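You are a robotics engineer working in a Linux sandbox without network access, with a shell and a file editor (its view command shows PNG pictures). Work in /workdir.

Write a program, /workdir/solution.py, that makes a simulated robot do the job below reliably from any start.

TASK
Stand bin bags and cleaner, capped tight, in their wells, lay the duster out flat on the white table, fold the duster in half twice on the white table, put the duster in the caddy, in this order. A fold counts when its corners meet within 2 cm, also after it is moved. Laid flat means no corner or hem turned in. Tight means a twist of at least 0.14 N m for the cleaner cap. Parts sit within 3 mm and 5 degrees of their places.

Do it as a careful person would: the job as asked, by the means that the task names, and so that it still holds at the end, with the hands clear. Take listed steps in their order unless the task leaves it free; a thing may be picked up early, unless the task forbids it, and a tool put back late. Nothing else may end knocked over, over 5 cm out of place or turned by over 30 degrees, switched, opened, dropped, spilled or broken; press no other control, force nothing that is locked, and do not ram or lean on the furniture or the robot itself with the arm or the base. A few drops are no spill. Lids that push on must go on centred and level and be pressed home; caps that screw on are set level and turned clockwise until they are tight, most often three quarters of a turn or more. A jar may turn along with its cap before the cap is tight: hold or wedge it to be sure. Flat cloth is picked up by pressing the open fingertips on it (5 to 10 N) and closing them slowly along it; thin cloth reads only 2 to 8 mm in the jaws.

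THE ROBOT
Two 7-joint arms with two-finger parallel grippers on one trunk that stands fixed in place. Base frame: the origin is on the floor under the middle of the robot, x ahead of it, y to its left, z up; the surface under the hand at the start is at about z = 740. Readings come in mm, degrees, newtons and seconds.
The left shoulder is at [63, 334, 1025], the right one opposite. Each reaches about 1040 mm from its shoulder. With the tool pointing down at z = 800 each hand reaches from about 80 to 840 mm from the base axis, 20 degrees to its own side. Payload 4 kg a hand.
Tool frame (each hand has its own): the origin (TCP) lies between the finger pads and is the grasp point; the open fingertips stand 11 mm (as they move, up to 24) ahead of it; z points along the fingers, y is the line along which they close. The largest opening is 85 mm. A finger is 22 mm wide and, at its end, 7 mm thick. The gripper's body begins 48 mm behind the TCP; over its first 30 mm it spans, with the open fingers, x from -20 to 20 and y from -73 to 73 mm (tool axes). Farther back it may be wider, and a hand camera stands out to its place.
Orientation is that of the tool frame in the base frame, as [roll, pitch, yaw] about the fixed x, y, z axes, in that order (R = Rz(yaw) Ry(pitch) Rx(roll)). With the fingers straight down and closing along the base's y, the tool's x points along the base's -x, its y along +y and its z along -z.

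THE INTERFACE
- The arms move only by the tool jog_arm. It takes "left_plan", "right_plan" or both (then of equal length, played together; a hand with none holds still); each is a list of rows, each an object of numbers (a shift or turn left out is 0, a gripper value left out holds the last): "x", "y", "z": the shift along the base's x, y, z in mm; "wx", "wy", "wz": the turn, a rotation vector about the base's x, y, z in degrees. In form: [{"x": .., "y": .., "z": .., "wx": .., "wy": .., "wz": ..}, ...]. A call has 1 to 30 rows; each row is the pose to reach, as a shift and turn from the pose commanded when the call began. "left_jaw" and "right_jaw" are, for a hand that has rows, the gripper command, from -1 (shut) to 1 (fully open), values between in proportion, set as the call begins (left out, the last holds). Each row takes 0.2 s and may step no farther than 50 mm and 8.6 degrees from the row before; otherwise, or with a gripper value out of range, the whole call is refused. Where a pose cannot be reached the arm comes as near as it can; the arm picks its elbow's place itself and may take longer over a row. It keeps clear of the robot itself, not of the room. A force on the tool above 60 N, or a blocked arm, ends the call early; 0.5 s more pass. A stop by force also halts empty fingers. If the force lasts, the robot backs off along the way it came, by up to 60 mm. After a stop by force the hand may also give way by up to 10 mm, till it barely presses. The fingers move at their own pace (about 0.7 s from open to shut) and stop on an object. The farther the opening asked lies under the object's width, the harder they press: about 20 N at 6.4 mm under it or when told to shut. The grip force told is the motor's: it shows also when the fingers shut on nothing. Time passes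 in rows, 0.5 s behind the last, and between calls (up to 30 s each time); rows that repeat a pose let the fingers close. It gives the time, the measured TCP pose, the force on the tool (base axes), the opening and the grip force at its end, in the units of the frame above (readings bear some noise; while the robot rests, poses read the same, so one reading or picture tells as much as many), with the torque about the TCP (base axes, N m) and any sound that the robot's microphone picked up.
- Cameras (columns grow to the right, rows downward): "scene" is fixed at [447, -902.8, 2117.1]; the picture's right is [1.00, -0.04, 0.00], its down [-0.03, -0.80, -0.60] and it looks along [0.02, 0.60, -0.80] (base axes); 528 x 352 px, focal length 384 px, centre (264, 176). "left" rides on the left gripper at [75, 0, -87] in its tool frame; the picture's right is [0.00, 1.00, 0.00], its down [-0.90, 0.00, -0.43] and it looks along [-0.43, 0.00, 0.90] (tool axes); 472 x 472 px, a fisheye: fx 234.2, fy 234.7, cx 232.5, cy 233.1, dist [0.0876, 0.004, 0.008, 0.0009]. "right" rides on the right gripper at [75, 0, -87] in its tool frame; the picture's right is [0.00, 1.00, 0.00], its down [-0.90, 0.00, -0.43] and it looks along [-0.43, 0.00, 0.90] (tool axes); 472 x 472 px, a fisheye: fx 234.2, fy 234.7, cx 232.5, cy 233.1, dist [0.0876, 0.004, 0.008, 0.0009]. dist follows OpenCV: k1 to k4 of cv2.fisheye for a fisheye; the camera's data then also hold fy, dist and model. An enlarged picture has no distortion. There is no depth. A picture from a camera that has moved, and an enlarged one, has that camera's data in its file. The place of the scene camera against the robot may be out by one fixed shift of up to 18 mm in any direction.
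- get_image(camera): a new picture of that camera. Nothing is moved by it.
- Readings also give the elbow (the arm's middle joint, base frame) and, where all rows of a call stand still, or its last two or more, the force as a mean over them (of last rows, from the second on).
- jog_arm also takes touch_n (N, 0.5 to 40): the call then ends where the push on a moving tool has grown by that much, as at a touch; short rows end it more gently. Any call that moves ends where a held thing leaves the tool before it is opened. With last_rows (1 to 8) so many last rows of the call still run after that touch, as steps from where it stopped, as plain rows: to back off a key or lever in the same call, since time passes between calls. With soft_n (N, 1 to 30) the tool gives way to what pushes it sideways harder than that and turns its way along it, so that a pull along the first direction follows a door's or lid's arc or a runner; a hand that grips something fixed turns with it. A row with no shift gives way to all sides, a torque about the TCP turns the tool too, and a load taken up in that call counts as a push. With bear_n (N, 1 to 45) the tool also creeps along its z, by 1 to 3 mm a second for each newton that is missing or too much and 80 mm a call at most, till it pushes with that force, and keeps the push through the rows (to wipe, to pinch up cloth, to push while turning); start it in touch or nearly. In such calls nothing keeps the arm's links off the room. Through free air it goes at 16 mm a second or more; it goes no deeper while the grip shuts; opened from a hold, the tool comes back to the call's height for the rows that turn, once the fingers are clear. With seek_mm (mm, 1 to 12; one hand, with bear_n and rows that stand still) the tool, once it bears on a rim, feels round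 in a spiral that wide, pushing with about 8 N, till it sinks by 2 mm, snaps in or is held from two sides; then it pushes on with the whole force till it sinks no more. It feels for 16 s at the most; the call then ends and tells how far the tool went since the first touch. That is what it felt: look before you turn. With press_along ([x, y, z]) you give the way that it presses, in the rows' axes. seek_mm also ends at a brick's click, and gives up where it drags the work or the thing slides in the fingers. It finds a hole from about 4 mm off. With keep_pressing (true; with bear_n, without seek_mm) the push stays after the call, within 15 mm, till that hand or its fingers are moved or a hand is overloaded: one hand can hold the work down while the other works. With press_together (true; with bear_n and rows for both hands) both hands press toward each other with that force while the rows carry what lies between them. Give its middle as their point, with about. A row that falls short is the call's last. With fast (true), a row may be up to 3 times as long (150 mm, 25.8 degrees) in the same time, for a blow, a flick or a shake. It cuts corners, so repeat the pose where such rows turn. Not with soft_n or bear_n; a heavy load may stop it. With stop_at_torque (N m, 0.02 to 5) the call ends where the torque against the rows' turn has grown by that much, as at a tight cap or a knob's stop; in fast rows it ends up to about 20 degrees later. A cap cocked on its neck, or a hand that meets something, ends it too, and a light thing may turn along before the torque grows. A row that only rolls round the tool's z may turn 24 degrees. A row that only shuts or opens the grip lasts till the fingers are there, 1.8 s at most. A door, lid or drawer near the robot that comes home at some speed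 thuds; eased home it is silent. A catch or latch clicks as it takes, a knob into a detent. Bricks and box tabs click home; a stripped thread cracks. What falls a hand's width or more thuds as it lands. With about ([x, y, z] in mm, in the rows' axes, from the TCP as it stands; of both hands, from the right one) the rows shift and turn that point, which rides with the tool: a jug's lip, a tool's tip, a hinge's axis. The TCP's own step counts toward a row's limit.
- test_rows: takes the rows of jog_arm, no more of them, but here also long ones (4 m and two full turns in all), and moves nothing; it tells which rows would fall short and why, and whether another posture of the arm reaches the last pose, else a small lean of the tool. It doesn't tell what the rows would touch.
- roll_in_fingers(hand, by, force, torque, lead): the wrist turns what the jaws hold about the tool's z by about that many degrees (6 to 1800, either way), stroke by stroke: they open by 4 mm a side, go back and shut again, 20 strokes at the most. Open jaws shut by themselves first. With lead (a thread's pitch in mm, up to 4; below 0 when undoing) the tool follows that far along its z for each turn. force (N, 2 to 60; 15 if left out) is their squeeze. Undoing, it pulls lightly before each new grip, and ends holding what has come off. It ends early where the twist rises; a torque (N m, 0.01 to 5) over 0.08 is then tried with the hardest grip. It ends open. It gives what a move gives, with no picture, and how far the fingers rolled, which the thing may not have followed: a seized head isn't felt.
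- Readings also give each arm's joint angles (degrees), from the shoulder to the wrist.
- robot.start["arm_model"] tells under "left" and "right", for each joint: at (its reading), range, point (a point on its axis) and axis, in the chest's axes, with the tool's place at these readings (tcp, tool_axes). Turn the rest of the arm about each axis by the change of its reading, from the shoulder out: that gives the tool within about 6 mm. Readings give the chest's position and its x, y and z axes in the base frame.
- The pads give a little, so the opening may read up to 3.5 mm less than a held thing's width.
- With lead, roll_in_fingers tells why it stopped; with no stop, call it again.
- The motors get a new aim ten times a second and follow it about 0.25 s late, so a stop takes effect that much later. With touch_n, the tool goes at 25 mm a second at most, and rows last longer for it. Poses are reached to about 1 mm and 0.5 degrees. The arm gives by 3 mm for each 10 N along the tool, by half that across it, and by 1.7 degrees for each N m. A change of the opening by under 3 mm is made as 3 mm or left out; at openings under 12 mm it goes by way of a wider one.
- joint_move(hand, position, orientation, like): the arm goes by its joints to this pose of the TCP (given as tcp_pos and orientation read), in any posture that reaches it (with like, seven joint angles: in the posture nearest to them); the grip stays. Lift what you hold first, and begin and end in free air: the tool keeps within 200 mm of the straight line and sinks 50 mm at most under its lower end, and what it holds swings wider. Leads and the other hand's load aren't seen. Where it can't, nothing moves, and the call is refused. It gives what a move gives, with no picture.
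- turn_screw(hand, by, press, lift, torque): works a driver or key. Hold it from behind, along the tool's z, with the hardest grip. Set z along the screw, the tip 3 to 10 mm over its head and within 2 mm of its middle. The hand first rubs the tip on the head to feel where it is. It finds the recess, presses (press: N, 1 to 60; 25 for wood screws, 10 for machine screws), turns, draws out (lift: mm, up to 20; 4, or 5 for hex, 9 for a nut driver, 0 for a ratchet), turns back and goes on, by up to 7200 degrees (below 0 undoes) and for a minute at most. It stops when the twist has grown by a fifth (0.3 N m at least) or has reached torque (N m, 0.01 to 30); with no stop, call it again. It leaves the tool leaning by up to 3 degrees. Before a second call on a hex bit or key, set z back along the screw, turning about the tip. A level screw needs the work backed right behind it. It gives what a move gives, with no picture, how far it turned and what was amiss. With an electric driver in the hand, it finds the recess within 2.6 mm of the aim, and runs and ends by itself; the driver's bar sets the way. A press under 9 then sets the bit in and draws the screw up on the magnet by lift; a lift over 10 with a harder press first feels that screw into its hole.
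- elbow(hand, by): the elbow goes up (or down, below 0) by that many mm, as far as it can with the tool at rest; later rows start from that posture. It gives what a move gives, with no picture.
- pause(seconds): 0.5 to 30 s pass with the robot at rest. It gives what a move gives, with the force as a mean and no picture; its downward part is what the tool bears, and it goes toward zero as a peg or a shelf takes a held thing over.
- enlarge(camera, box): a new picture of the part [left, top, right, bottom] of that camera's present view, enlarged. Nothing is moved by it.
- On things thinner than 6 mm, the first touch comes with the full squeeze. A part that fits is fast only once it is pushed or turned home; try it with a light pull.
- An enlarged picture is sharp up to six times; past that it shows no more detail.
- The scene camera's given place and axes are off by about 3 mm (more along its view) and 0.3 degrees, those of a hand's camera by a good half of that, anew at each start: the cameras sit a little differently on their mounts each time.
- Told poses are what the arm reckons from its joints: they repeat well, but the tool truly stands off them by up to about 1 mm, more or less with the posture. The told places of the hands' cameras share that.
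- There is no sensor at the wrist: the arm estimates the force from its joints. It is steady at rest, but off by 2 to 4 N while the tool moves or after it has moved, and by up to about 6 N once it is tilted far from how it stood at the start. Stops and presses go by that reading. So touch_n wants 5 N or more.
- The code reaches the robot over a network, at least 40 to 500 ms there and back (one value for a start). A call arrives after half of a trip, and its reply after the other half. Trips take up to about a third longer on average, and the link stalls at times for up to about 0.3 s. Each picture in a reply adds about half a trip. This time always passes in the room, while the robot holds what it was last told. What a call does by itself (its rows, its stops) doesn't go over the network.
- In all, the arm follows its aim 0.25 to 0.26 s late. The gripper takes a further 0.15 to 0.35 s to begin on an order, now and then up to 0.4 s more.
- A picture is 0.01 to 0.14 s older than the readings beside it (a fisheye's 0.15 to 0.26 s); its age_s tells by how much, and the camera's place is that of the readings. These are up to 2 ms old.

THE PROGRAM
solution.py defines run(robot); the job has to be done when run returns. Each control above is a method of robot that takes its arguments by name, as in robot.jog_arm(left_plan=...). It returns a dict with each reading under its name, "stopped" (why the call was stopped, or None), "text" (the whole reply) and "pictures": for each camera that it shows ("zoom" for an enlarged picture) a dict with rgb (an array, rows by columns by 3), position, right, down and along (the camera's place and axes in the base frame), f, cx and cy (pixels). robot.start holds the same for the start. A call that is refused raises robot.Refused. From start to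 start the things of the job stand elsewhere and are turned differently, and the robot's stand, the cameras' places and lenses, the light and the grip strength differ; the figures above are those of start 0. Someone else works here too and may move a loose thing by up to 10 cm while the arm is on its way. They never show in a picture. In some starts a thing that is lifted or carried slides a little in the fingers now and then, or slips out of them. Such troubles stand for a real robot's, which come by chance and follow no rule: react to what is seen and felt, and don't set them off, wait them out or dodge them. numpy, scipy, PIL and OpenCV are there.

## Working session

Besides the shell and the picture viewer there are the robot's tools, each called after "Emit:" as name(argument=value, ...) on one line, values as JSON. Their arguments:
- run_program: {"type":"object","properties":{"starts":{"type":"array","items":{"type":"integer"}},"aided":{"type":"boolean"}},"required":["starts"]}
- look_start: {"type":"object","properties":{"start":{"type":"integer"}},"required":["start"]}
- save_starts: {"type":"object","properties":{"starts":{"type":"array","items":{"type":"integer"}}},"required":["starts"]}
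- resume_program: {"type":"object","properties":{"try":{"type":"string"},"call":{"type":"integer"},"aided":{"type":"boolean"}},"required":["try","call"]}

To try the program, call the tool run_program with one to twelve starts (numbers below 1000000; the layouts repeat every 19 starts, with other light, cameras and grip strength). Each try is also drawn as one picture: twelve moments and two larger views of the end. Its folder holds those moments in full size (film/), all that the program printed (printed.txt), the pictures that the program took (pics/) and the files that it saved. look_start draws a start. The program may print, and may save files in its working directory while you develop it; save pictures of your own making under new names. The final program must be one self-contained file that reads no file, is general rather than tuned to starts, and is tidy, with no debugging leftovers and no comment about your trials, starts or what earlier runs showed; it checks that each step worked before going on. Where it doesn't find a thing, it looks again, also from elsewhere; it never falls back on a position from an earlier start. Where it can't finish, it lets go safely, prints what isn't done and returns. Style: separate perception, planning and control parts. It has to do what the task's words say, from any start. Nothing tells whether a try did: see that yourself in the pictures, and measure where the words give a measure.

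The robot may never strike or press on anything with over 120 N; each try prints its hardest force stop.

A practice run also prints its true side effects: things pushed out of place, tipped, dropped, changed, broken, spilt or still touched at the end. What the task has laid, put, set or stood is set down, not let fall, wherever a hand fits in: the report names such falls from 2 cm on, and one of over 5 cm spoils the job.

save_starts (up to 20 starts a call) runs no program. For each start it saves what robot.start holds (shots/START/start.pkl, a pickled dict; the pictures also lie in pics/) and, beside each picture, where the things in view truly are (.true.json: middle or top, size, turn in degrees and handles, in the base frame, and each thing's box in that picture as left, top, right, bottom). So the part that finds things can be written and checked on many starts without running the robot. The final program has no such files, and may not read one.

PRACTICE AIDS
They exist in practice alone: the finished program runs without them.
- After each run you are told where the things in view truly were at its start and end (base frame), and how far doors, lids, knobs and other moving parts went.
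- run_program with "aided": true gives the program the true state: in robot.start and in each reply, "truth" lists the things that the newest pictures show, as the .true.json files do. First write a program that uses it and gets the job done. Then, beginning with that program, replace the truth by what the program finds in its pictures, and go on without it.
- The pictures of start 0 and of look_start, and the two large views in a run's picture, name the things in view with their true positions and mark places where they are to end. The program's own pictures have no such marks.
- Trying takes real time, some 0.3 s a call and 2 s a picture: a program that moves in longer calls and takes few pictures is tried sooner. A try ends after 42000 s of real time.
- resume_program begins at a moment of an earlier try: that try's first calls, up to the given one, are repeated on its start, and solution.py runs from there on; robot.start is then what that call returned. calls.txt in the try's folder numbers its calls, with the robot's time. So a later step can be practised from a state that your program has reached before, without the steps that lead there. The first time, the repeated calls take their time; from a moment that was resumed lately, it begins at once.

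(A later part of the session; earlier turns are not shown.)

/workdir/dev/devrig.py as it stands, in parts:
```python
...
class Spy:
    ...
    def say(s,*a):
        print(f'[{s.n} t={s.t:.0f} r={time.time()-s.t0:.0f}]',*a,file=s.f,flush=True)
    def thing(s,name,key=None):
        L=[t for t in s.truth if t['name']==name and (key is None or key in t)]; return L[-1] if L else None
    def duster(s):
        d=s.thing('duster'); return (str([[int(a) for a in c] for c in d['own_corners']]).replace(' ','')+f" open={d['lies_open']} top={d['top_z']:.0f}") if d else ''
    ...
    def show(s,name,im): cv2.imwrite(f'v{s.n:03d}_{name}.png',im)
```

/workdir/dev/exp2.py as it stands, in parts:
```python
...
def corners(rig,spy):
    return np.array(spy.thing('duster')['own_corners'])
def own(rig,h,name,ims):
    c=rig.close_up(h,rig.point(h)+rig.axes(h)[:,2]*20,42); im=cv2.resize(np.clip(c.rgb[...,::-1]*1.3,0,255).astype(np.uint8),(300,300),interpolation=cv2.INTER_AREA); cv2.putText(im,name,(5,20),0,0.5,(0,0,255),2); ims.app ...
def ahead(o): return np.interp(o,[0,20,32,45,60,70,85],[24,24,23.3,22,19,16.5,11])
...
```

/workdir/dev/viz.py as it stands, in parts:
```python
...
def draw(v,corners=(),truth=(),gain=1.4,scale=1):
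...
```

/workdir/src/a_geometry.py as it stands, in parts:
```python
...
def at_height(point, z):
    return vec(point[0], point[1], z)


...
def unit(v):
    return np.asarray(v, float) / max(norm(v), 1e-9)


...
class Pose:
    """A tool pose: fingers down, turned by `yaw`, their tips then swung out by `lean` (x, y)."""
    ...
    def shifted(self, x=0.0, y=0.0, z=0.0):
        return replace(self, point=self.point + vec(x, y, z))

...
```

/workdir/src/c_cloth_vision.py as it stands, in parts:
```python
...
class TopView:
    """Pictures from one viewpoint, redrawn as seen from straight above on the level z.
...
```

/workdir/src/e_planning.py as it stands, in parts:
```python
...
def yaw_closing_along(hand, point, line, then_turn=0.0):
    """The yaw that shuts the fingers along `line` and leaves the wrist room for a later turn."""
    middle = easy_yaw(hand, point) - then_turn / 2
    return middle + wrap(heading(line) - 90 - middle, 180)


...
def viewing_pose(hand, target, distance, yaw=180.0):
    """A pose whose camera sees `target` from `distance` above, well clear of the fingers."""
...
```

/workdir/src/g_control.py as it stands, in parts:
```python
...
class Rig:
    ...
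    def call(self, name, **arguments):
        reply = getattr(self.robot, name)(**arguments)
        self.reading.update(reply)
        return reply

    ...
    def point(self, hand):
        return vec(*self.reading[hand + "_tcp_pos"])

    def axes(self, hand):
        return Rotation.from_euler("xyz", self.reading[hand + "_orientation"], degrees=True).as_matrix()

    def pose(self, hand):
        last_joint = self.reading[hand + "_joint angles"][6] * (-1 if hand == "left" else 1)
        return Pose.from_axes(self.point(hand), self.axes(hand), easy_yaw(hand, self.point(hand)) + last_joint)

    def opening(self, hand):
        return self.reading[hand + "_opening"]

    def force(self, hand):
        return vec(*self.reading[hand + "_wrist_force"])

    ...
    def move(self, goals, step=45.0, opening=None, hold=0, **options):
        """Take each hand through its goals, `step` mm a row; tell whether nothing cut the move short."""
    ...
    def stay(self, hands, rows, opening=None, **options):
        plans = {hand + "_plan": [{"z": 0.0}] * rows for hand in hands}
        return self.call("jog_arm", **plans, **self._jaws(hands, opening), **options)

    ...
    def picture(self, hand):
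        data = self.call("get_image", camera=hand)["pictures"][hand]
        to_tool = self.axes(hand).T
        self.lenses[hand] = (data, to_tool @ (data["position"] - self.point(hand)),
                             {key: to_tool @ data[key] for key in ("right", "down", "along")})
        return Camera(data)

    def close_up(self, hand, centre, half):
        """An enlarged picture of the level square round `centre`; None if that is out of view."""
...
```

```bash
cd /workdir; d=$(ls -d runs/* | tail -1); grep -v '^    c' $d/log.txt | cut -c1-300; grep '!!' $d/log.txt | cut -c1-300; cp $d/v*_own.png tmp/a.png
```

```text
[16 t=124 r=55] TRIAL left 3 {'o': 60, 'inset': 22, 'f': 7, 'lean': 0, 'across': False, 'still': True, 'steps': 3} opening 6.3 tip in tool [-0. -2. 23.] slide [1. 3. 0.] tip after [ 1. -3.  1.]
[27 t=140 r=89] TRIAL left 0 {'o': 45, 'inset': 15, 'f': 7, 'lean': 20, 'across': False, 'still': False, 'steps': 1} opening 2.6 tip in tool [-0. -0. 12.] slide [-6.  3.  0.] tip after [-8.  7. -2.]
[40 t=162 r=153] TRIAL right 2 {'o': 50, 'inset': 30, 'f': 7, 'lean': 0, 'across': True, 'still': False, 'steps': 1} opening 5.9 tip in tool [32. -2. 14.] slide [ 0. -4.  1.] tip after [ 3. -2. 13.]
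[51 t=177 r=206] TRIAL right 1 {'o': 50, 'inset': 42, 'f': 7, 'lean': 0, 'across': False, 'still': False, 'steps': 1} opening 5.3 tip in tool [ 5. 13. 39.] slide [-6.  4.  0.] tip after [-11.  -8.  -9.]
```

View /workdir/tmp/a.png

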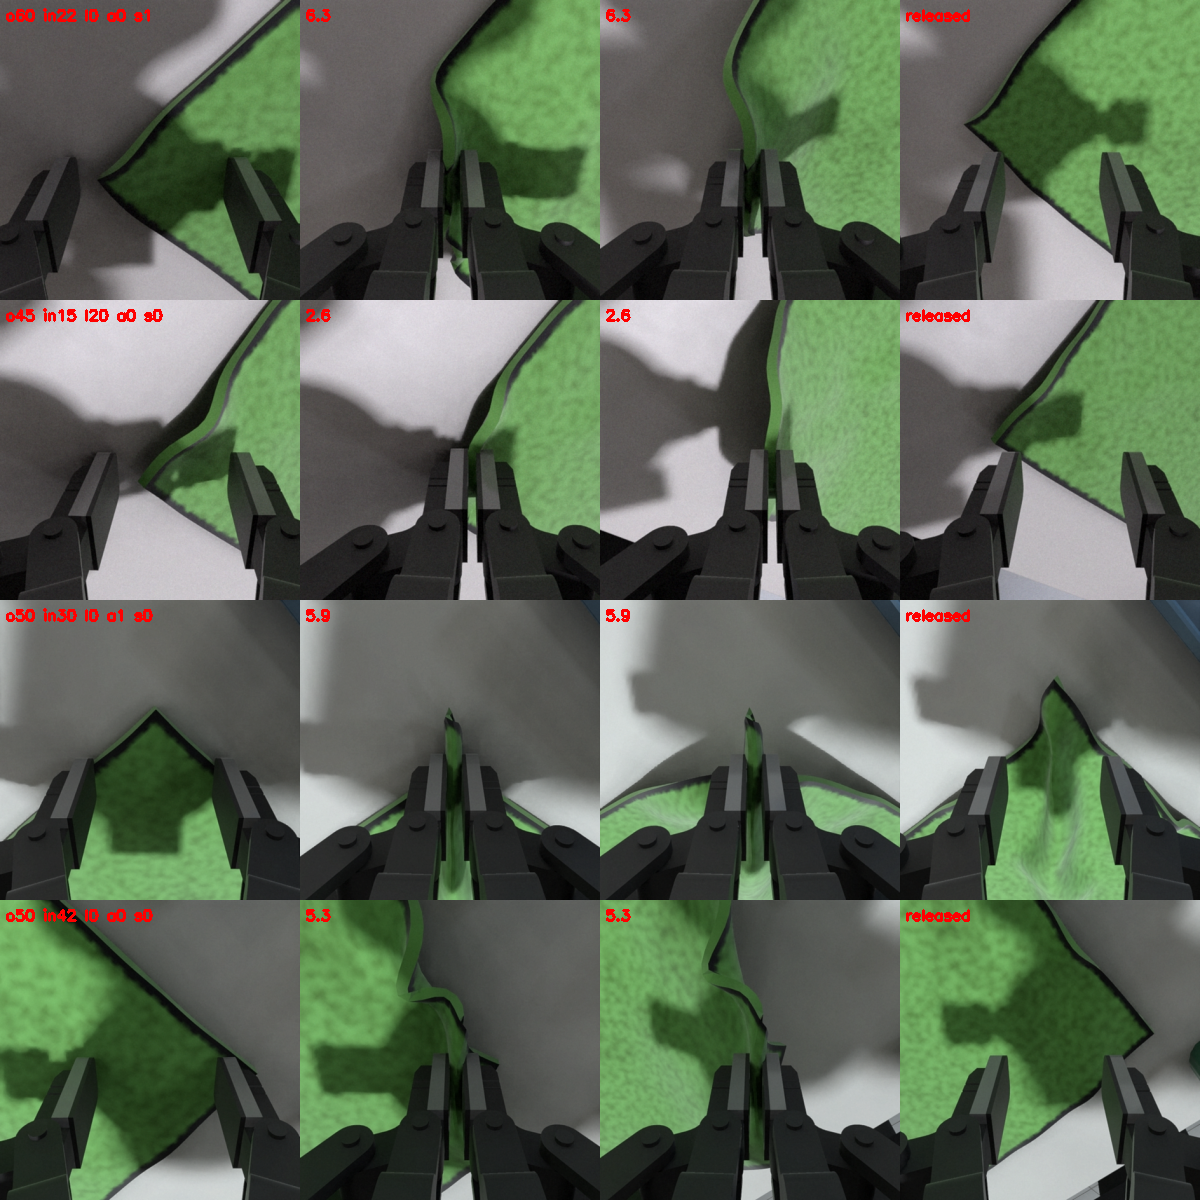

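```bash
cd /workdir; cat >> dev/exp2.py <<'EOF'
def top(rig,spy,name,h='left',dist=380):
    C=corners(rig,spy); centre=at_height(spy.thing('duster')['centre'],748)
    if h=='left': rig.move({'right':[rig.pose('right').at(900),Pose(vec(430,-330,950),180)]})
    rig.move({h:[rig.pose(h).at(900),viewing_pose(h,centre,dist)]},opening=85)
    c=rig.close_up(h,centre,190); spy.say(name,spy.duster())
    v=TopView([c],centre,190,748,0.8); im=draw(v,[],spy.thing('duster')['own_corners'],gain=1.2); cv2.putText(im,name,(5,20),0,0.6,(0,0,255),2); return im
def pinch2(rig,spy,G,o=56,gap=8,f=7,lean=0,steps=3,z=746,turn={},ims=None):
    """G: hand->(edge point, inward)"""
    P={}
    for h,(e,inw) in G.items():
        yaw=yaw_closing_along(h,e,inw,turn.get(h,0))
        p=Pose(at_height(e[:2]+inw*(o/2*math.cos(math.radians(lean))-gap),z+o/2*math.sin(math.radians(lean))*0.5),yaw,inw*lean); p.point=p.point-p.axes[:,2]*ahead(o); P[h]=p
    rig.move({h:[rig.pose(h).at(860),p.at(860),p.at(810),p] for h,p in P.items()},opening=o,step=[45,45,45,25])
    for k in range(4):
        rig.stay(P,4,bear_n=f,press_along=[0,0,-1])
        if all(rig.force(h)[2]>f-3 for h in P): break
    if ims is not None:
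        for h in P: own(rig,h,f'down z={rig.point(h)[2]}',ims)
    for k in range(steps):
        oo=o*(1-(k+1)/steps); a={}
        for h,(e,inw) in G.items():
            sh=inw*o/steps/2; a[h+'_plan']=[dict(x=sh[0]*s,y=sh[1]*s) for s in (0.3,0.7,1)]; a[h+'_jaw']=2*oo/85-1
        rig.call('jog_arm',**a,bear_n=f,press_along=[0,0,-1])
    spy.say('pinched',[(rig.opening(h),rig.point(h).round(1).tolist()) for h in P],spy.duster())
    if ims is not None:
        for h in P: own(rig,h,f'shut {rig.opening(h)}',ims)
def arc(a,b,height,n=10,yaw=0,lean=np.zeros(2)):
    out=[]
    for k in range(1,n+1):
        t=k/n; s=(1-math.cos(math.pi*t))/2*0.5+t*0.5
        l=a.lean+(lean-a.lean)*t; p=Pose(a.point,a.yaw+yaw*t,l)
        tips=a.point+a.axes[:,2]*24; tips=tips+(b-tips)*s+vec(0,0,height*math.sin(math.pi*t)); p.point=tips-p.axes[:,2]*24; out.append(p)
    return out
EOF
cat > tmp/trials.py <<'EOF'
C=corners(rig,spy); side=unit(C[0][:2]-C[1][:2]); inw=vec(side[1],-side[0])
G={'left':(C[0][:2]-side*22,inw),'right':(C[1][:2]+side*22,inw)}
pinch2(rig,spy,G,ims=ims)
rig.picture('left'); C=corners(rig,spy)
T={'left':at_height(C[3][:2]-side*22-inw*46,753),'right':at_height(C[2][:2]+side*22-inw*46,753)}
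rig.move({h:arc(rig.pose(h),T[h],85) for h in T},step=40,hold=1)
for h in T: own(rig,h,f'over {rig.opening(h)}',ims)
spy.say('over',spy.duster())
rig.move({h:rig.pose(h).shifted(*(inw*15),3) for h in T},step=8,opening=40)
for h in T: own(rig,h,f'open',ims)
rig.move({h:rig.pose(h).shifted(*(inw*15),50) for h in T},step=15)
spy.show('top',top(rig,spy,'fold1'))
EOF
```

```text
(no output)
```

Emit:
resume_program(try="005_start7", call=56, aided=true)

```text
start 7: the program ran to its end; ended at 134 s after 23 calls; force stops 0; side effects: none; picture: runs/008_start7/film.png
truly, at the start (base frame, mm): cleaner bottle middle [335.0, -418.0, 810.0], turned -114.0 degrees; bin bag roll middle [322.0, -544.0, 800.0], turned -122.0 degrees; cleaner cap middle [288.0, -191.0, 750.0], turned 10.0 degrees; duster middle [534.0, 286.0, 759.0], its own corners [[409.0, 329.0, 746.0], [502.0, 195.0, 746.0], [526.0, 220.0, 791.0], [599.0, 426.0, 743.0]], 33% lying open; white table top [540.0, -60.0, 740.0], turned -90.0 degrees; caddy top [520.0, -330.0, 744.0], turned -90.0 degrees; rag middle [471.0, -829.0, 752.0], its own corners [[425.0, -764.0, 743.0], [420.0, -775.0, 749.0], [398.0, -780.0, 743.0], [413.0, -769.0, 758.0]], 31% lying open; order thirteen bag middle [660.0, -800.0, 868.0], turned -87.0 degrees; order fifteen bag middle [660.0, -925.0, 868.0], turned -85.0 degrees
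truly, at the end (base frame, mm): cleaner bottle middle [335.0, -418.0, 810.0], turned -114.0 degrees; bin bag roll middle [322.0, -544.0, 800.0], turned -122.0 degrees; cleaner cap middle [288.0, -191.0, 750.0], turned 10.0 degrees; duster middle [555.0, -18.0, 747.0], its own corners [[627.0, 124.0, 746.0], [620.0, -162.0, 750.0], [622.0, -166.0, 743.0], [620.0, 127.0, 743.0]], 51% lying open; white table top [540.0, -60.0, 740.0], turned -90.0 degrees; caddy top [520.0, -330.0, 744.0], turned -90.0 degrees; caddy middle [520.0, -370.0, 762.0], turned -90.0 degrees
```

```bash
cd /workdir; cat > dev/last.sh <<'EOF'
cd /workdir; d=$(ls -d runs/* | tail -1); echo $d; grep -v '^    c' $d/log.txt | cut -c1-${1:-260}; grep '!!' $d/log.txt | sed 's/|.*!!/!!/' | cut -c1-260
python3 - "$d" <<'PY'
import sys,glob,cv2,numpy as np
ims=[cv2.imread(f) for f in sorted(glob.glob(sys.argv[1]+'/v*.png'))]
if ims:
    rows=[[]]
    for i in ims:
        if sum(j.shape[1] for j in rows[-1])+i.shape[1]>1500 and rows[-1]: rows.append([])
        rows[-1].append(i)
    R=[np.hstack([cv2.copyMakeBorder(i,0,max(j.shape[0] for j in r)-i.shape[0],0,0,0) for i in r]) for r in rows]
    W=max(r.shape[1] for r in R); cv2.imwrite('tmp/a.png',np.vstack([cv2.copyMakeBorder(r,0,0,0,W-r.shape[1],0) for r in R]))
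PY
EOF
sh dev/last.sh
```

```text
runs/008_start7
[10 t=118 r=48] pinched [(7.3, [377.4, 98.0, 767.3]), (5.9, [374.4, -146.3, 768.0])] [[377,108,758],[372,-163,753],[618,-168,743],[613,127,743]] open=0.89 top=765
[16 t=122 r=86] over [[566,116,766],[570,-161,761],[614,-169,744],[615,126,743]] open=0.49 top=771
[23 t=134 r=114] fold1 [[627,124,746],[620,-162,750],[622,-166,743],[620,127,743]] open=0.51 top=760
```

View /workdir/tmp/a.png

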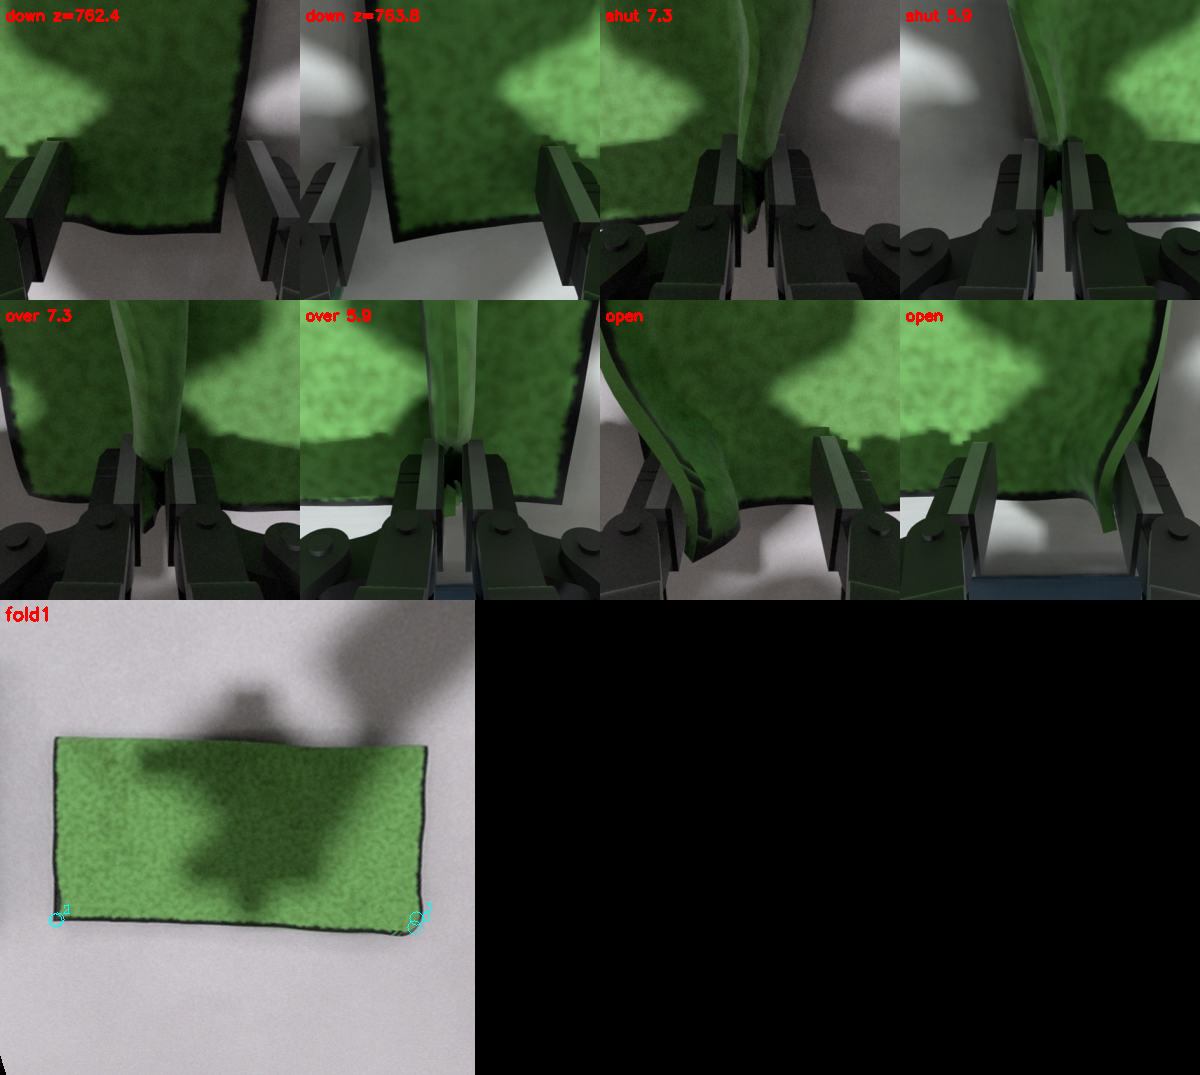

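```bash
cd /workdir; tail -2 runs/008_start7/calls.txt; cat > tmp/trials.py <<'EOF'
C=corners(rig,spy); A=(C[0]+C[3])[:2]/2; B=(C[1]+C[2])[:2]/2; inw=unit(B-A); side=vec(inw[1],-inw[0])
if side[0]>0: side=-side
G={'left':(A+side*55,inw)}
pinch2(rig,spy,G,o=62,ims=ims,z=749)
rig.picture('left'); C=corners(rig,spy); B=(C[1]+C[2])[:2]/2
T={'left':at_height(B+side*55-inw*50,762)}
way=arc(rig.pose('left'),T['left'],85)
rig.move({'left':way[:4]},step=40); own(rig,'left','mid',ims); spy.say('mid',spy.duster())
rig.move({'left':way[4:]},step=40,hold=1)
for h in T: own(rig,h,f'over {rig.opening(h)}',ims)
spy.say('over',spy.duster())
rig.move({h:rig.pose(h).shifted(*(inw*15),3) for h in T},step=8,opening=45)
for h in T: own(rig,h,f'open',ims)
rig.move({h:rig.pose(h).shifted(*(inw*15),50) for h in T},step=15)
spy.show('top',top(rig,spy,'fold2'))
EOF
```

```text
78 134.0 s jog_arm
79 134.2 s enlarge
```

Emit:
resume_program(try="008_start7", call=79, aided=true)

```text
start 7: the program ran to its end; ended at 159 s after 20 calls; force stops 0; side effects: none; picture: runs/009_start7/film.png
truly, at the start (base frame, mm): cleaner bottle middle [335.0, -418.0, 810.0], turned -114.0 degrees; bin bag roll middle [322.0, -544.0, 800.0], turned -122.0 degrees; cleaner cap middle [288.0, -191.0, 750.0], turned 10.0 degrees; duster middle [534.0, 286.0, 759.0], its own corners [[409.0, 329.0, 746.0], [502.0, 195.0, 746.0], [526.0, 220.0, 791.0], [599.0, 426.0, 743.0]], 33% lying open; white table top [540.0, -60.0, 740.0], turned -90.0 degrees; caddy top [520.0, -330.0, 744.0], turned -90.0 degrees; rag middle [471.0, -829.0, 752.0], its own corners [[425.0, -764.0, 743.0], [420.0, -775.0, 749.0], [398.0, -780.0, 743.0], [413.0, -769.0, 758.0]], 31% lying open; order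 thirteen bag middle [660.0, -800.0, 868.0], turned -87.0 degrees; order fifteen bag middle [660.0, -925.0, 868.0], turned -85.0 degrees
truly, at the end (base frame, mm): cleaner bottle middle [335.0, -418.0, 810.0], turned -114.0 degrees; bin bag roll middle [322.0, -544.0, 800.0], turned -122.0 degrees; cleaner cap middle [288.0, -191.0, 750.0], turned 10.0 degrees; duster middle [557.0, -110.0, 753.0], its own corners [[630.0, -190.0, 760.0], [624.0, -163.0, 748.0], [625.0, -165.0, 743.0], [632.0, -174.0, 759.0]], 29% lying open; white table top [540.0, -60.0, 740.0], turned -90.0 degrees; caddy top [520.0, -330.0, 744.0], turned -90.0 degrees; caddy middle [520.0, -370.0, 762.0], turned -90.0 degrees
```

```bash
sh /workdir/dev/last.sh
```

```text
runs/009_start7
[8 t=146 r=40] pinched [(9.2, [569.9, 72.0, 769.8])] [[620,97,747],[620,-162,750],[622,-166,743],[611,103,743]] open=0.45 top=773
[12 t=148 r=55] mid [[620,25,827],[620,-165,750],[622,-169,743],[610,24,807]] open=0.34 top=853
[14 t=150 r=68] over [[622,-92,768],[621,-165,750],[624,-169,743],[608,-83,766]] open=0.24 top=800
[20 t=158 r=89] fold2 [[630,-190,760],[624,-163,748],[625,-165,743],[632,-174,759]] open=0.29 top=777
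```

View /workdir/tmp/a.png

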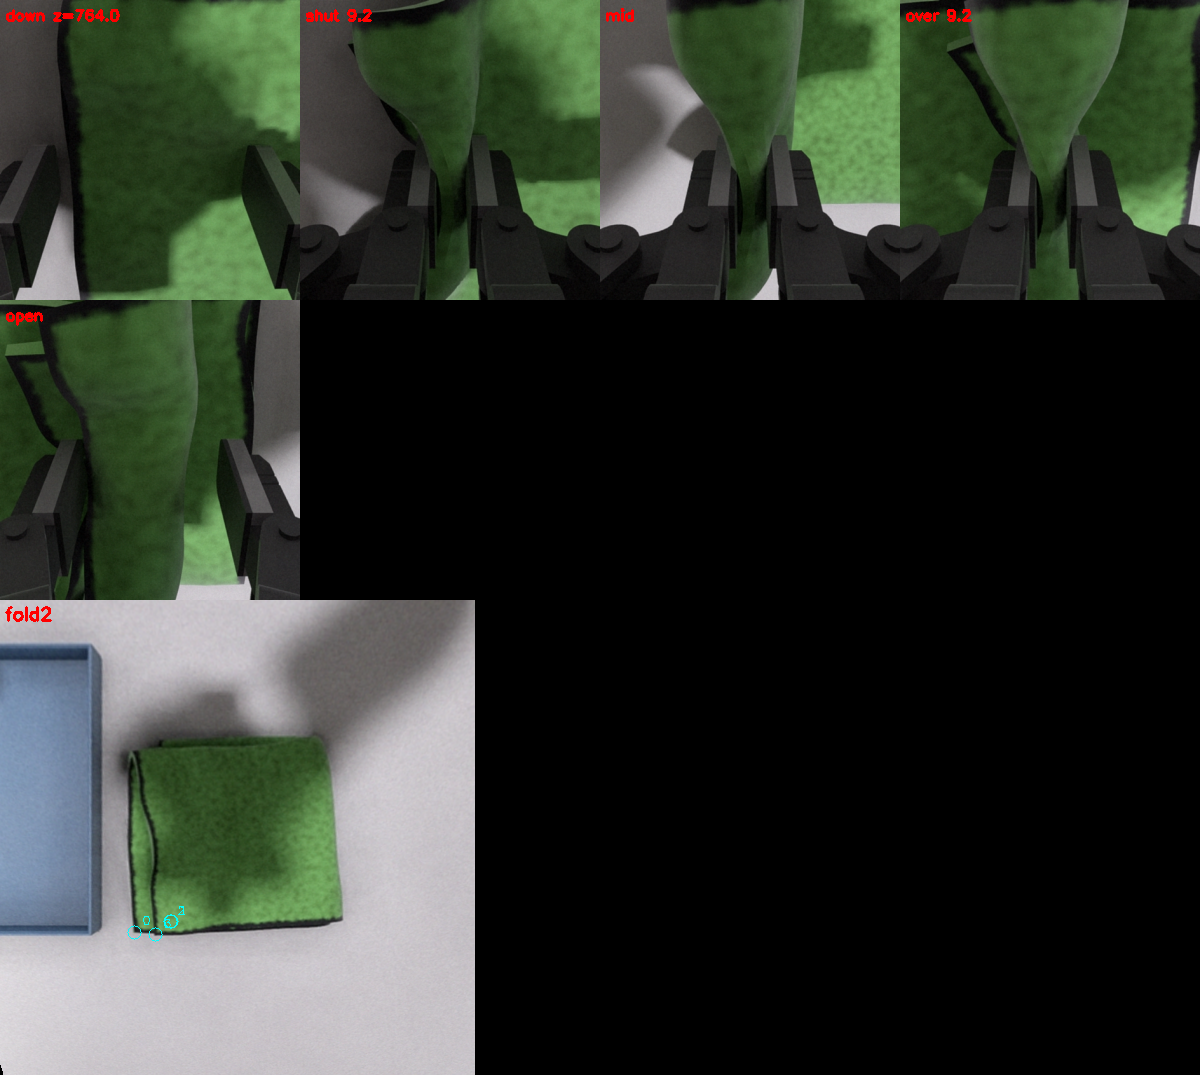

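```bash
cd /workdir; python3 - <<'EOF'
import json,glob
for n in range(19):
    T={}
    for f in glob.glob(f'shots/{n}/pics/*.true.json'):
        for t in json.load(open(f))['things']:
            T[t['name']+('_top' if 'top' in t else '')]=t
    g=lambda k,w: [int(a) for a in T[k][w][:2]] if k in T else None
    print(n,'table',g('white table_top','top'),'caddy',g('caddy','centre'),T.get('caddy',{}).get('yaw'),'bottle',g('cleaner bottle','centre'),'roll',g('bin bag roll','centre'),'cap',g('cleaner cap','centre'),'duster',g('duster','centre'))
EOF
```

```text
0 table [640, 90] caddy [620, -220] -90.0 bottle [416, -391] roll [462, -21] cap [428, -115] duster [631, 435]
1 table [540, -60] caddy None None bottle [336, -506] roll [316, -121] cap [328, -226] duster [457, 269]
2 table [540, 40] caddy [520, -270] -90.0 bottle [352, -329] roll [316, -453] cap [359, -180] duster [439, 295]
3 table [490, 40] caddy [470, -270] -90.0 bottle [306, -490] roll [300, -104] cap [272, -233] duster [369, 335]
4 table [690, 40] caddy [670, -270] -90.0 bottle [441, -301] roll [455, -72] cap [479, -210] duster [691, 376]
5 table [640, -60] caddy None None bottle [438, -538] roll [459, -314] cap [410, -116] duster [589, 292]
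6 table [690, 40] caddy [670, -270] -90.0 bottle [465, -279] roll [503, -60] cap [614, -504] duster [602, 275]
7 table [540, -60] caddy None None bottle [335, -418] roll [322, -544] cap [288, -191] duster [534, 286]
8 table [490, 40] caddy [470, -270] -90.0 bottle [283, -24] roll [290, -178] cap [294, -351] duster [404, 339]
9 table [590, -60] caddy [570, -370] -90.0 bottle [403, -579] roll [461, -120] cap [396, -468] duster [528, 334]
10 table [490, -60] caddy None None bottle [284, -452] roll [322, -329] cap [278, -383] duster [409, 298]
11 table [640, -10] caddy [620, -320] -90.0 bottle [415, -430] roll [433, -127] cap [438, -348] duster [609, 323]
12 table [590, 90] caddy [570, -220] -90.0 bottle [398, -344] roll [400, -181] cap [348, -14] duster [588, 366]
13 table [590, -60] caddy None None bottle [380, -536] roll [403, -364] cap [392, -240] duster [546, 266]
14 table [640, -10] caddy [620, -320] -90.0 bottle [392, -381] roll [424, -174] cap [429, -498] duster [524, 255]
15 table [690, 40] caddy [670, -270] -90.0 bottle [534, -470] roll [508, -242] cap [518, -24] duster [637, 404]
16 table [690, -10] caddy [670, -320] -90.0 bottle [455, -404] roll [439, -482] cap [469, -298] duster [671, 268]
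17 table [540, 40] caddy [520, -270] -90.0 bottle [335, -302] roll [339, -447] cap [339, -373] duster [461, 337]
18 table [590, 40] caddy [570, -270] -90.0 bottle [392, -294] roll [402, -70] cap [363, -468] duster [605, 329]
```

```bash
cd /workdir; cat >> dev/exp2.py <<'EOF'
def letgo(rig,D,opening=45):
    rig.move({h:rig.pose(h).shifted(*(d*15),3) for h,d in D.items()},step=8,opening=opening)
    rig.move({h:rig.pose(h).shifted(*(d*15),50) for h,d in D.items()},step=15)
def fold1(rig,spy,ims,back=49,skew=8):
    C=corners(rig,spy); side=unit(C[0][:2]-C[1][:2]); inw=vec(side[1],-side[0])
    G={'left':(C[0][:2]-side*22,inw),'right':(C[1][:2]+side*22,inw)}
    pinch2(rig,spy,G)
    rig.picture('left'); C=corners(rig,spy)
    T={'left':at_height(C[3][:2]-side*(22+skew)-inw*back,753),'right':at_height(C[2][:2]+side*(22-skew)-inw*back,753)}
    rig.move({h:arc(rig.pose(h),T[h],85) for h in T},step=40,hold=1)
    letgo(rig,{h:inw for h in T},40)
    spy.show('top',top(rig,spy,'fold1'))
def fold2(rig,spy,ims,back=60,lean=5):
    C=corners(rig,spy); A=C[3][:2]; inw=unit(C[2][:2]-A); side=vec(inw[1],-inw[0])
    if side[0]>0: side=-side
    pinch2(rig,spy,{'left':(A+side*55,inw)},o=62,ims=ims,z=749,lean=lean)
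    rig.picture('left'); C=corners(rig,spy); B=C[2][:2]
    rig.move({'left':arc(rig.pose('left'),at_height(B+side*55-inw*back,762),85)},step=40,hold=1)
    letgo(rig,{'left':inw})
    spy.show('top',top(rig,spy,'fold2'))
EOF
cat > tmp/trials.py <<'EOF'
fold1(rig,spy,ims); fold2(rig,spy,ims)
EOF
```

```text
(no output)
```

Emit:
resume_program(try="005_start7", call=56, aided=true)

```text
start 7: the program ran to its end; ended at 152 s after 28 calls; force stops 0; side effects: none; picture: runs/010_start7/film.png
truly, at the start (base frame, mm): cleaner bottle middle [335.0, -418.0, 810.0], turned -114.0 degrees; bin bag roll middle [322.0, -544.0, 800.0], turned -122.0 degrees; cleaner cap middle [288.0, -191.0, 750.0], turned 10.0 degrees; duster middle [534.0, 286.0, 759.0], its own corners [[409.0, 329.0, 746.0], [502.0, 195.0, 746.0], [526.0, 220.0, 791.0], [599.0, 426.0, 743.0]], 33% lying open; white table top [540.0, -60.0, 740.0], turned -90.0 degrees; caddy top [520.0, -330.0, 744.0], turned -90.0 degrees; rag middle [471.0, -829.0, 752.0], its own corners [[425.0, -764.0, 743.0], [420.0, -775.0, 749.0], [398.0, -780.0, 743.0], [413.0, -769.0, 758.0]], 31% lying open; order thirteen bag middle [660.0, -800.0, 868.0], turned -87.0 degrees; order fifteen bag middle [660.0, -925.0, 868.0], turned -85.0 degrees
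truly, at the end (base frame, mm): cleaner bottle middle [335.0, -418.0, 810.0], turned -114.0 degrees; bin bag roll middle [322.0, -544.0, 800.0], turned -122.0 degrees; cleaner cap middle [288.0, -191.0, 750.0], turned 10.0 degrees; duster middle [554.0, -92.0, 753.0], its own corners [[629.0, -150.0, 773.0], [618.0, -169.0, 747.0], [623.0, -164.0, 743.0], [616.0, -142.0, 774.0]], 28% lying open; white table top [540.0, -60.0, 740.0], turned -90.0 degrees; caddy top [520.0, -330.0, 744.0], turned -90.0 degrees; caddy middle [520.0, -370.0, 762.0], turned -90.0 degrees
```

```bash
sh /workdir/dev/last.sh; tail -1 $(ls -d /workdir/runs/* | tail -1)/calls.txt
```

```text
runs/010_start7
[7 t=116 r=37] pinched [(7.6, [376.6, 98.7, 767.2]), (5.6, [374.4, -145.8, 767.6])] [[376,110,756],[372,-162,753],[618,-168,743],[613,127,743]] open=0.89 top=764
[14 t=130 r=82] fold1 [[630,117,746],[617,-167,751],[622,-164,745],[619,126,743]] open=0.51 top=762
[20 t=141 r=116] pinched [(9.2, [567.3, 72.4, 773.6])] [[623,89,787],[616,-167,751],[621,-164,745],[596,104,753]] open=0.46 top=787
[28 t=152 r=155] fold2 [[629,-150,773],[618,-169,747],[623,-164,743],[616,-142,774]] open=0.28 top=785
84 151.8 s enlarge
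```

View /workdir/tmp/a.png

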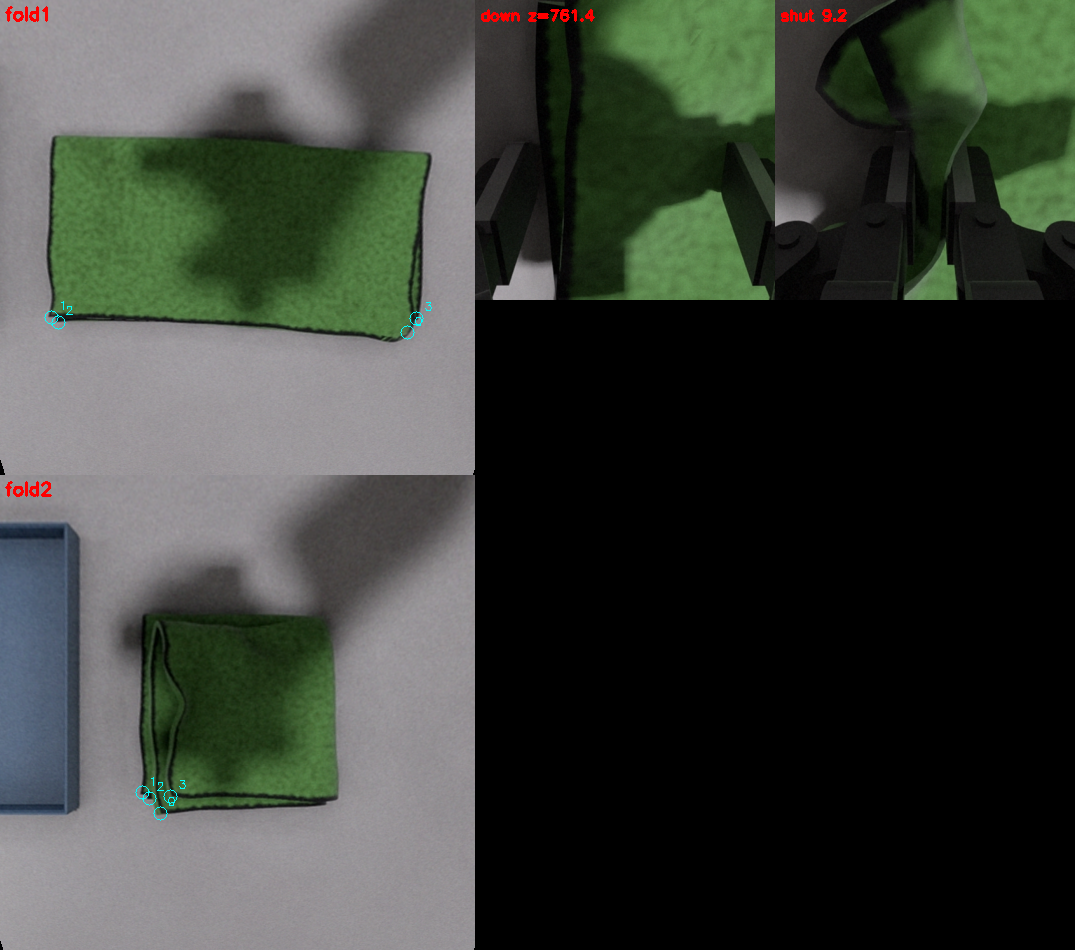

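```bash
cd /workdir; for r in 009 010; do grep '^    c' runs/${r}_start7/log.txt | sed 's/ tz=[-0-9.]*//; s/ j=\[[^]]*\]//g; s/press_along=\[0, 0, -1\]//' | tail -12 | cut -c1-230; echo; done
```

```text
    c1 t=135.3 jog_arm  |l n=1 p=[480.0,-17.7,1041.0] f=[-0.7,2.0,-0.4] o=85.1 g=0.1 # [[627,124,746],[620,-162,750],[622,-166,743],[620,127,743]] open=0.51 top=760
    c3 t=138.9 jog_arm left_jaw=0.46 |l n=13 p=[568.3,102.6,767.8] f=[-0.9,0.0,1.0] o=62.4 g=0.1 # [[626,123,746],[620,-162,750],[622,-166,743],[620,127,743]] open=0.51 top=760
    c4 t=140.4 jog_arm bear_n=7  |l n=4 p=[568.7,102.1,764.0] f=[-2.9,0.3,5.6] o=62.7 g=1.0 # [[626,124,746],[620,-162,750],[622,-166,743],[620,127,743]] open=0.51 top=760
    c6 t=142.0 jog_arm left_jaw=-0.03 bear_n=7  |l n=3 p=[569.7,90.7,766.8] f=[-2.1,-0.6,9.8] o=41.6 g=2.0 # [[624,119,753],[620,-162,750],[622,-166,743],[616,119,743]] open=0.49 top=768
    c7 t=144.1 jog_arm left_jaw=-0.51 bear_n=7  |l n=3 p=[569.7,81.2,769.1] f=[-2.6,3.0,9.7] o=20.8 g=1.8 # [[620,112,747],[620,-162,750],[622,-166,743],[613,116,743]] open=0.47 top=775
    c8 t=145.6 jog_arm left_jaw=-1.0 bear_n=7  |l n=3 p=[569.9,72.0,769.8] f=[-1.7,2.1,9.1] o=9.2 g=24.5 # [[620,97,747],[620,-162,750],[622,-166,743],[611,103,743]] open=0.45 top=773
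    c11 t=147.7 jog_arm  |l n=4 p=[567.0,2.7,851.3] f=[-1.0,0.7,0.2] o=9.2 g=24.7 # [[620,25,827],[620,-165,750],[622,-169,743],[610,24,807]] open=0.34 top=853
    c13 t=150.1 jog_arm  |l n=7 p=[566.7,-114.2,788.1] f=[-1.3,0.5,3.7] o=9.2 g=24.6 # [[622,-92,768],[621,-165,750],[624,-169,743],[608,-83,766]] open=0.24 top=800
    c15 t=152.3 jog_arm left_jaw=0.06 |l n=2 p=[567.0,-128.4,790.2] f=[-1.6,-0.6,0.3] o=45.2 g=0.1 # [[622,-102,784],[623,-161,750],[625,-165,743],[611,-90,780]] open=0.24 top=813
    c17 t=154.1 jog_arm  |l n=4 p=[566.3,-143.4,839.8] f=[-1.2,0.8,0.5] o=45.2 g=0.0 # [[630,-190,759],[624,-163,748],[625,-165,743],[632,-174,759]] open=0.29 top=777
    c18 t=155.6 jog_arm  |r n=4 p=[429.7,-330.4,950.2] f=[2.1,0.0,1.4] o=39.9 g=0.1 # [[630,-190,760],[624,-163,748],[625,-165,743],[632,-174,759]] open=0.29 top=777
    c19 t=158.3 jog_arm left_jaw=1.0 |l n=6 p=[481.6,-110.0,1039.7] f=[-0.8,0.7,-0.8] o=85.1 g=0.1 # [[630,-190,760],[624,-163,748],[625,-165,743],[632,-174,759]] open=0.29 top=777

    c12 t=126.9 jog_arm  |r n=14 p=[429.2,-330.0,950.1] f=[2.5,0.3,2.1] o=39.6 g=0.1 # [[630,117,746],[617,-167,751],[622,-164,745],[619,126,743]] open=0.51 top=762
    c13 t=130.4 jog_arm left_jaw=1.0 |l n=14 p=[478.8,-19.2,1041.5] f=[-1.0,0.1,1.3] o=84.8 g=0.0 # [[630,117,746],[617,-167,751],[622,-164,745],[619,126,743]] open=0.51 top=762
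    c15 t=134.1 jog_arm left_jaw=0.46 |l n=13 p=[565.0,103.3,768.4] f=[-1.2,1.6,0.1] o=62.0 g=0.0 # [[630,117,746],[617,-167,751],[622,-164,745],[619,126,743]] open=0.51 top=762
    c16 t=135.6 jog_arm bear_n=7  |l n=4 p=[565.0,103.2,761.4] f=[-0.8,2.6,6.3] o=62.7 g=1.7 # [[630,117,746],[617,-167,751],[622,-164,745],[619,126,743]] open=0.51 top=761
    c18 t=138.1 jog_arm left_jaw=-0.03 bear_n=7  |l n=3 p=[565.6,91.1,764.7] f=[-2.1,0.0,12.7] o=41.9 g=2.8 # [[628,117,751],[617,-167,751],[622,-164,745],[613,121,744]] open=0.49 top=767
    c19 t=139.4 jog_arm left_jaw=-0.51 bear_n=7  |l n=3 p=[566.0,82.9,768.5] f=[-2.7,1.5,11.3] o=21.1 g=4.5 # [[626,110,767],[617,-167,751],[622,-164,745],[604,114,744]] open=0.47 top=775
    c20 t=140.7 jog_arm left_jaw=-1.0 bear_n=7  |l n=3 p=[567.3,72.4,773.6] f=[-0.4,2.8,11.7] o=9.2 g=24.8 # [[623,89,787],[616,-167,751],[621,-164,745],[596,104,753]] open=0.46 top=787
    c23 t=144.2 jog_arm  |l n=11 p=[563.2,-105.0,781.5] f=[-0.2,2.5,4.5] o=8.9 g=24.5 # [[628,-98,780],[617,-168,750],[622,-165,744],[610,-85,769]] open=0.28 top=797
    c24 t=145.9 jog_arm left_jaw=0.06 |l n=2 p=[562.9,-119.1,781.7] f=[-0.2,-0.5,1.2] o=44.9 g=0.1 # [[629,-145,779],[618,-167,750],[623,-164,743],[615,-134,783]] open=0.28 top=792
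    c25 t=147.4 jog_arm  |l n=4 p=[563.1,-134.5,832.1] f=[-0.4,0.0,0.4] o=44.9 g=0.2 # [[629,-150,773],[618,-169,747],[623,-164,743],[616,-142,774]] open=0.28 top=785
    c26 t=148.9 jog_arm  |r n=4 p=[430.0,-329.7,950.2] f=[2.5,-0.2,1.5] o=39.6 g=0.0 # [[629,-150,773],[618,-169,747],[623,-164,743],[616,-142,774]] open=0.28 top=785
    c27 t=151.6 jog_arm left_jaw=1.0 |l n=6 p=[478.7,-92.3,1039.7] f=[-1.7,-0.5,1.2] o=84.8 g=0.0 # [[629,-150,773],[618,-169,747],[623,-164,743],[616,-142,774]] open=0.28 top=785
```

```bash
cd /workdir; cat >> dev/exp2.py <<'EOF'
def rub(rig,spy,h,at,d,z,opening=0,yaw=None):
    p=Pose(at_height(at,z+ahead(opening)),yaw_closing_along(h,at,d) if yaw is None else yaw)
    rig.move({h:[rig.pose(h).at(860),p.at(860),p.at(815),p]},opening=opening,step=[45,45,45,15],hold=1)
    rig.picture(h); spy.say('pressed',rig.force(h),spy.duster())
    rig.move({h:p.shifted(*d)},step=5,hold=1); spy.say('rubbed',rig.force(h),spy.duster())
    rig.move({h:p.shifted(*d,50)},step=20); spy.say('lifted',spy.duster())
EOF
cat > tmp/trials.py <<'EOF'
rig.move({'left':rig.pose('left')},opening=0,hold=3)
rub(rig,spy,'left',vec(590,-112),vec(0,-20),760)
rub(rig,spy,'left',vec(590,-125),vec(0,20),754)
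rub(rig,spy,'left',vec(560,-90),vec(0,-20),750)
spy.show('top',top(rig,spy,'rubbed'))
EOF
```

```text
(no output)
```

Emit:
resume_program(try="010_start7", call=84, aided=true)

```text
start 7: the program crashed; ended at 178 s after 18 calls; force stops 0; side effects: none; picture: runs/011_start7/film.png
truly, at the start (base frame, mm): cleaner bottle middle [335.0, -418.0, 810.0], turned -114.0 degrees; bin bag roll middle [322.0, -544.0, 800.0], turned -122.0 degrees; cleaner cap middle [288.0, -191.0, 750.0], turned 10.0 degrees; duster middle [534.0, 286.0, 759.0], its own corners [[409.0, 329.0, 746.0], [502.0, 195.0, 746.0], [526.0, 220.0, 791.0], [599.0, 426.0, 743.0]], 33% lying open; white table top [540.0, -60.0, 740.0], turned -90.0 degrees; caddy top [520.0, -330.0, 744.0], turned -90.0 degrees; rag middle [471.0, -829.0, 752.0], its own corners [[425.0, -764.0, 743.0], [420.0, -775.0, 749.0], [398.0, -780.0, 743.0], [413.0, -769.0, 758.0]], 31% lying open; order thirteen bag middle [660.0, -800.0, 868.0], turned -87.0 degrees; order fifteen bag middle [660.0, -925.0, 868.0], turned -85.0 degrees
truly, at the end (base frame, mm): cleaner bottle middle [335.0, -418.0, 810.0], turned -114.0 degrees; bin bag roll middle [322.0, -544.0, 800.0], turned -122.0 degrees; cleaner cap middle [288.0, -191.0, 750.0], turned 10.0 degrees; duster middle [558.0, -106.0, 753.0], its own corners [[627.0, -172.0, 773.0], [615.0, -189.0, 746.0], [620.0, -185.0, 743.0], [616.0, -162.0, 773.0]], 28% lying open; white table top [540.0, -60.0, 740.0], turned -90.0 degrees; caddy top [520.0, -330.0, 744.0], turned -90.0 degrees; caddy middle [520.0, -370.0, 762.0], turned -90.0 degrees
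Traceback (most recent call last):
  File "/workdir/dev/exp2.py", line 32, in run
    spy.show('own',grid(ims,4))
                   ~~~~^^^^^^^
  File "/workdir/dev/viz.py", line 21, in grid
    H=max(i.shape[0] for i in ims); W=max(i.shape[1] for i in ims)
ValueError: max() iterable argument is empty
```

```bash
sh /workdir/dev/last.sh; tail -1 $(ls -d /workdir/runs/* | tail -1)/calls.txt
```

```text
runs/011_start7
[5 t=160 r=10] pressed [-0.9 -0.9  0.1] [[628,-150,773],[618,-168,746],[622,-163,743],[615,-141,772]] open=0.28 top=788
[6 t=162 r=18] rubbed [-1.7  2.4 -0.2] [[623,-173,773],[611,-190,746],[616,-186,743],[611,-163,772]] open=0.28 top=786
[7 t=163 r=23] lifted [[624,-173,773],[611,-190,746],[616,-186,743],[612,-163,773]] open=0.28 top=784
[9 t=165 r=29] pressed [-1.  -0.7  3.2] [[622,-172,775],[611,-191,746],[616,-187,743],[612,-162,772]] open=0.28 top=785
[10 t=168 r=40] rubbed [-0.7  0.8  2.3] [[622,-152,775],[611,-171,746],[616,-167,743],[612,-142,772]] open=0.28 top=786
[11 t=169 r=45] lifted [[625,-153,773],[612,-170,746],[617,-166,743],[613,-142,773]] open=0.28 top=784
[13 t=171 r=51] pressed [-1.7  0.4  3.7] [[626,-154,773],[613,-171,746],[619,-167,743],[614,-143,773]] open=0.27 top=784
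[14 t=173 r=59] rubbed [0.1 2.3 8.2] [[628,-171,774],[616,-188,746],[621,-184,743],[616,-161,774]] open=0.28 top=784
[15 t=174 r=63] lifted [[627,-172,773],[615,-189,746],[620,-185,743],[616,-162,773]] open=0.28 top=783
[18 t=178 r=66] rubbed [[627,-172,773],[615,-189,746],[620,-185,743],[616,-162,773]] open=0.28 top=783
102 178.2 s enlarge
```

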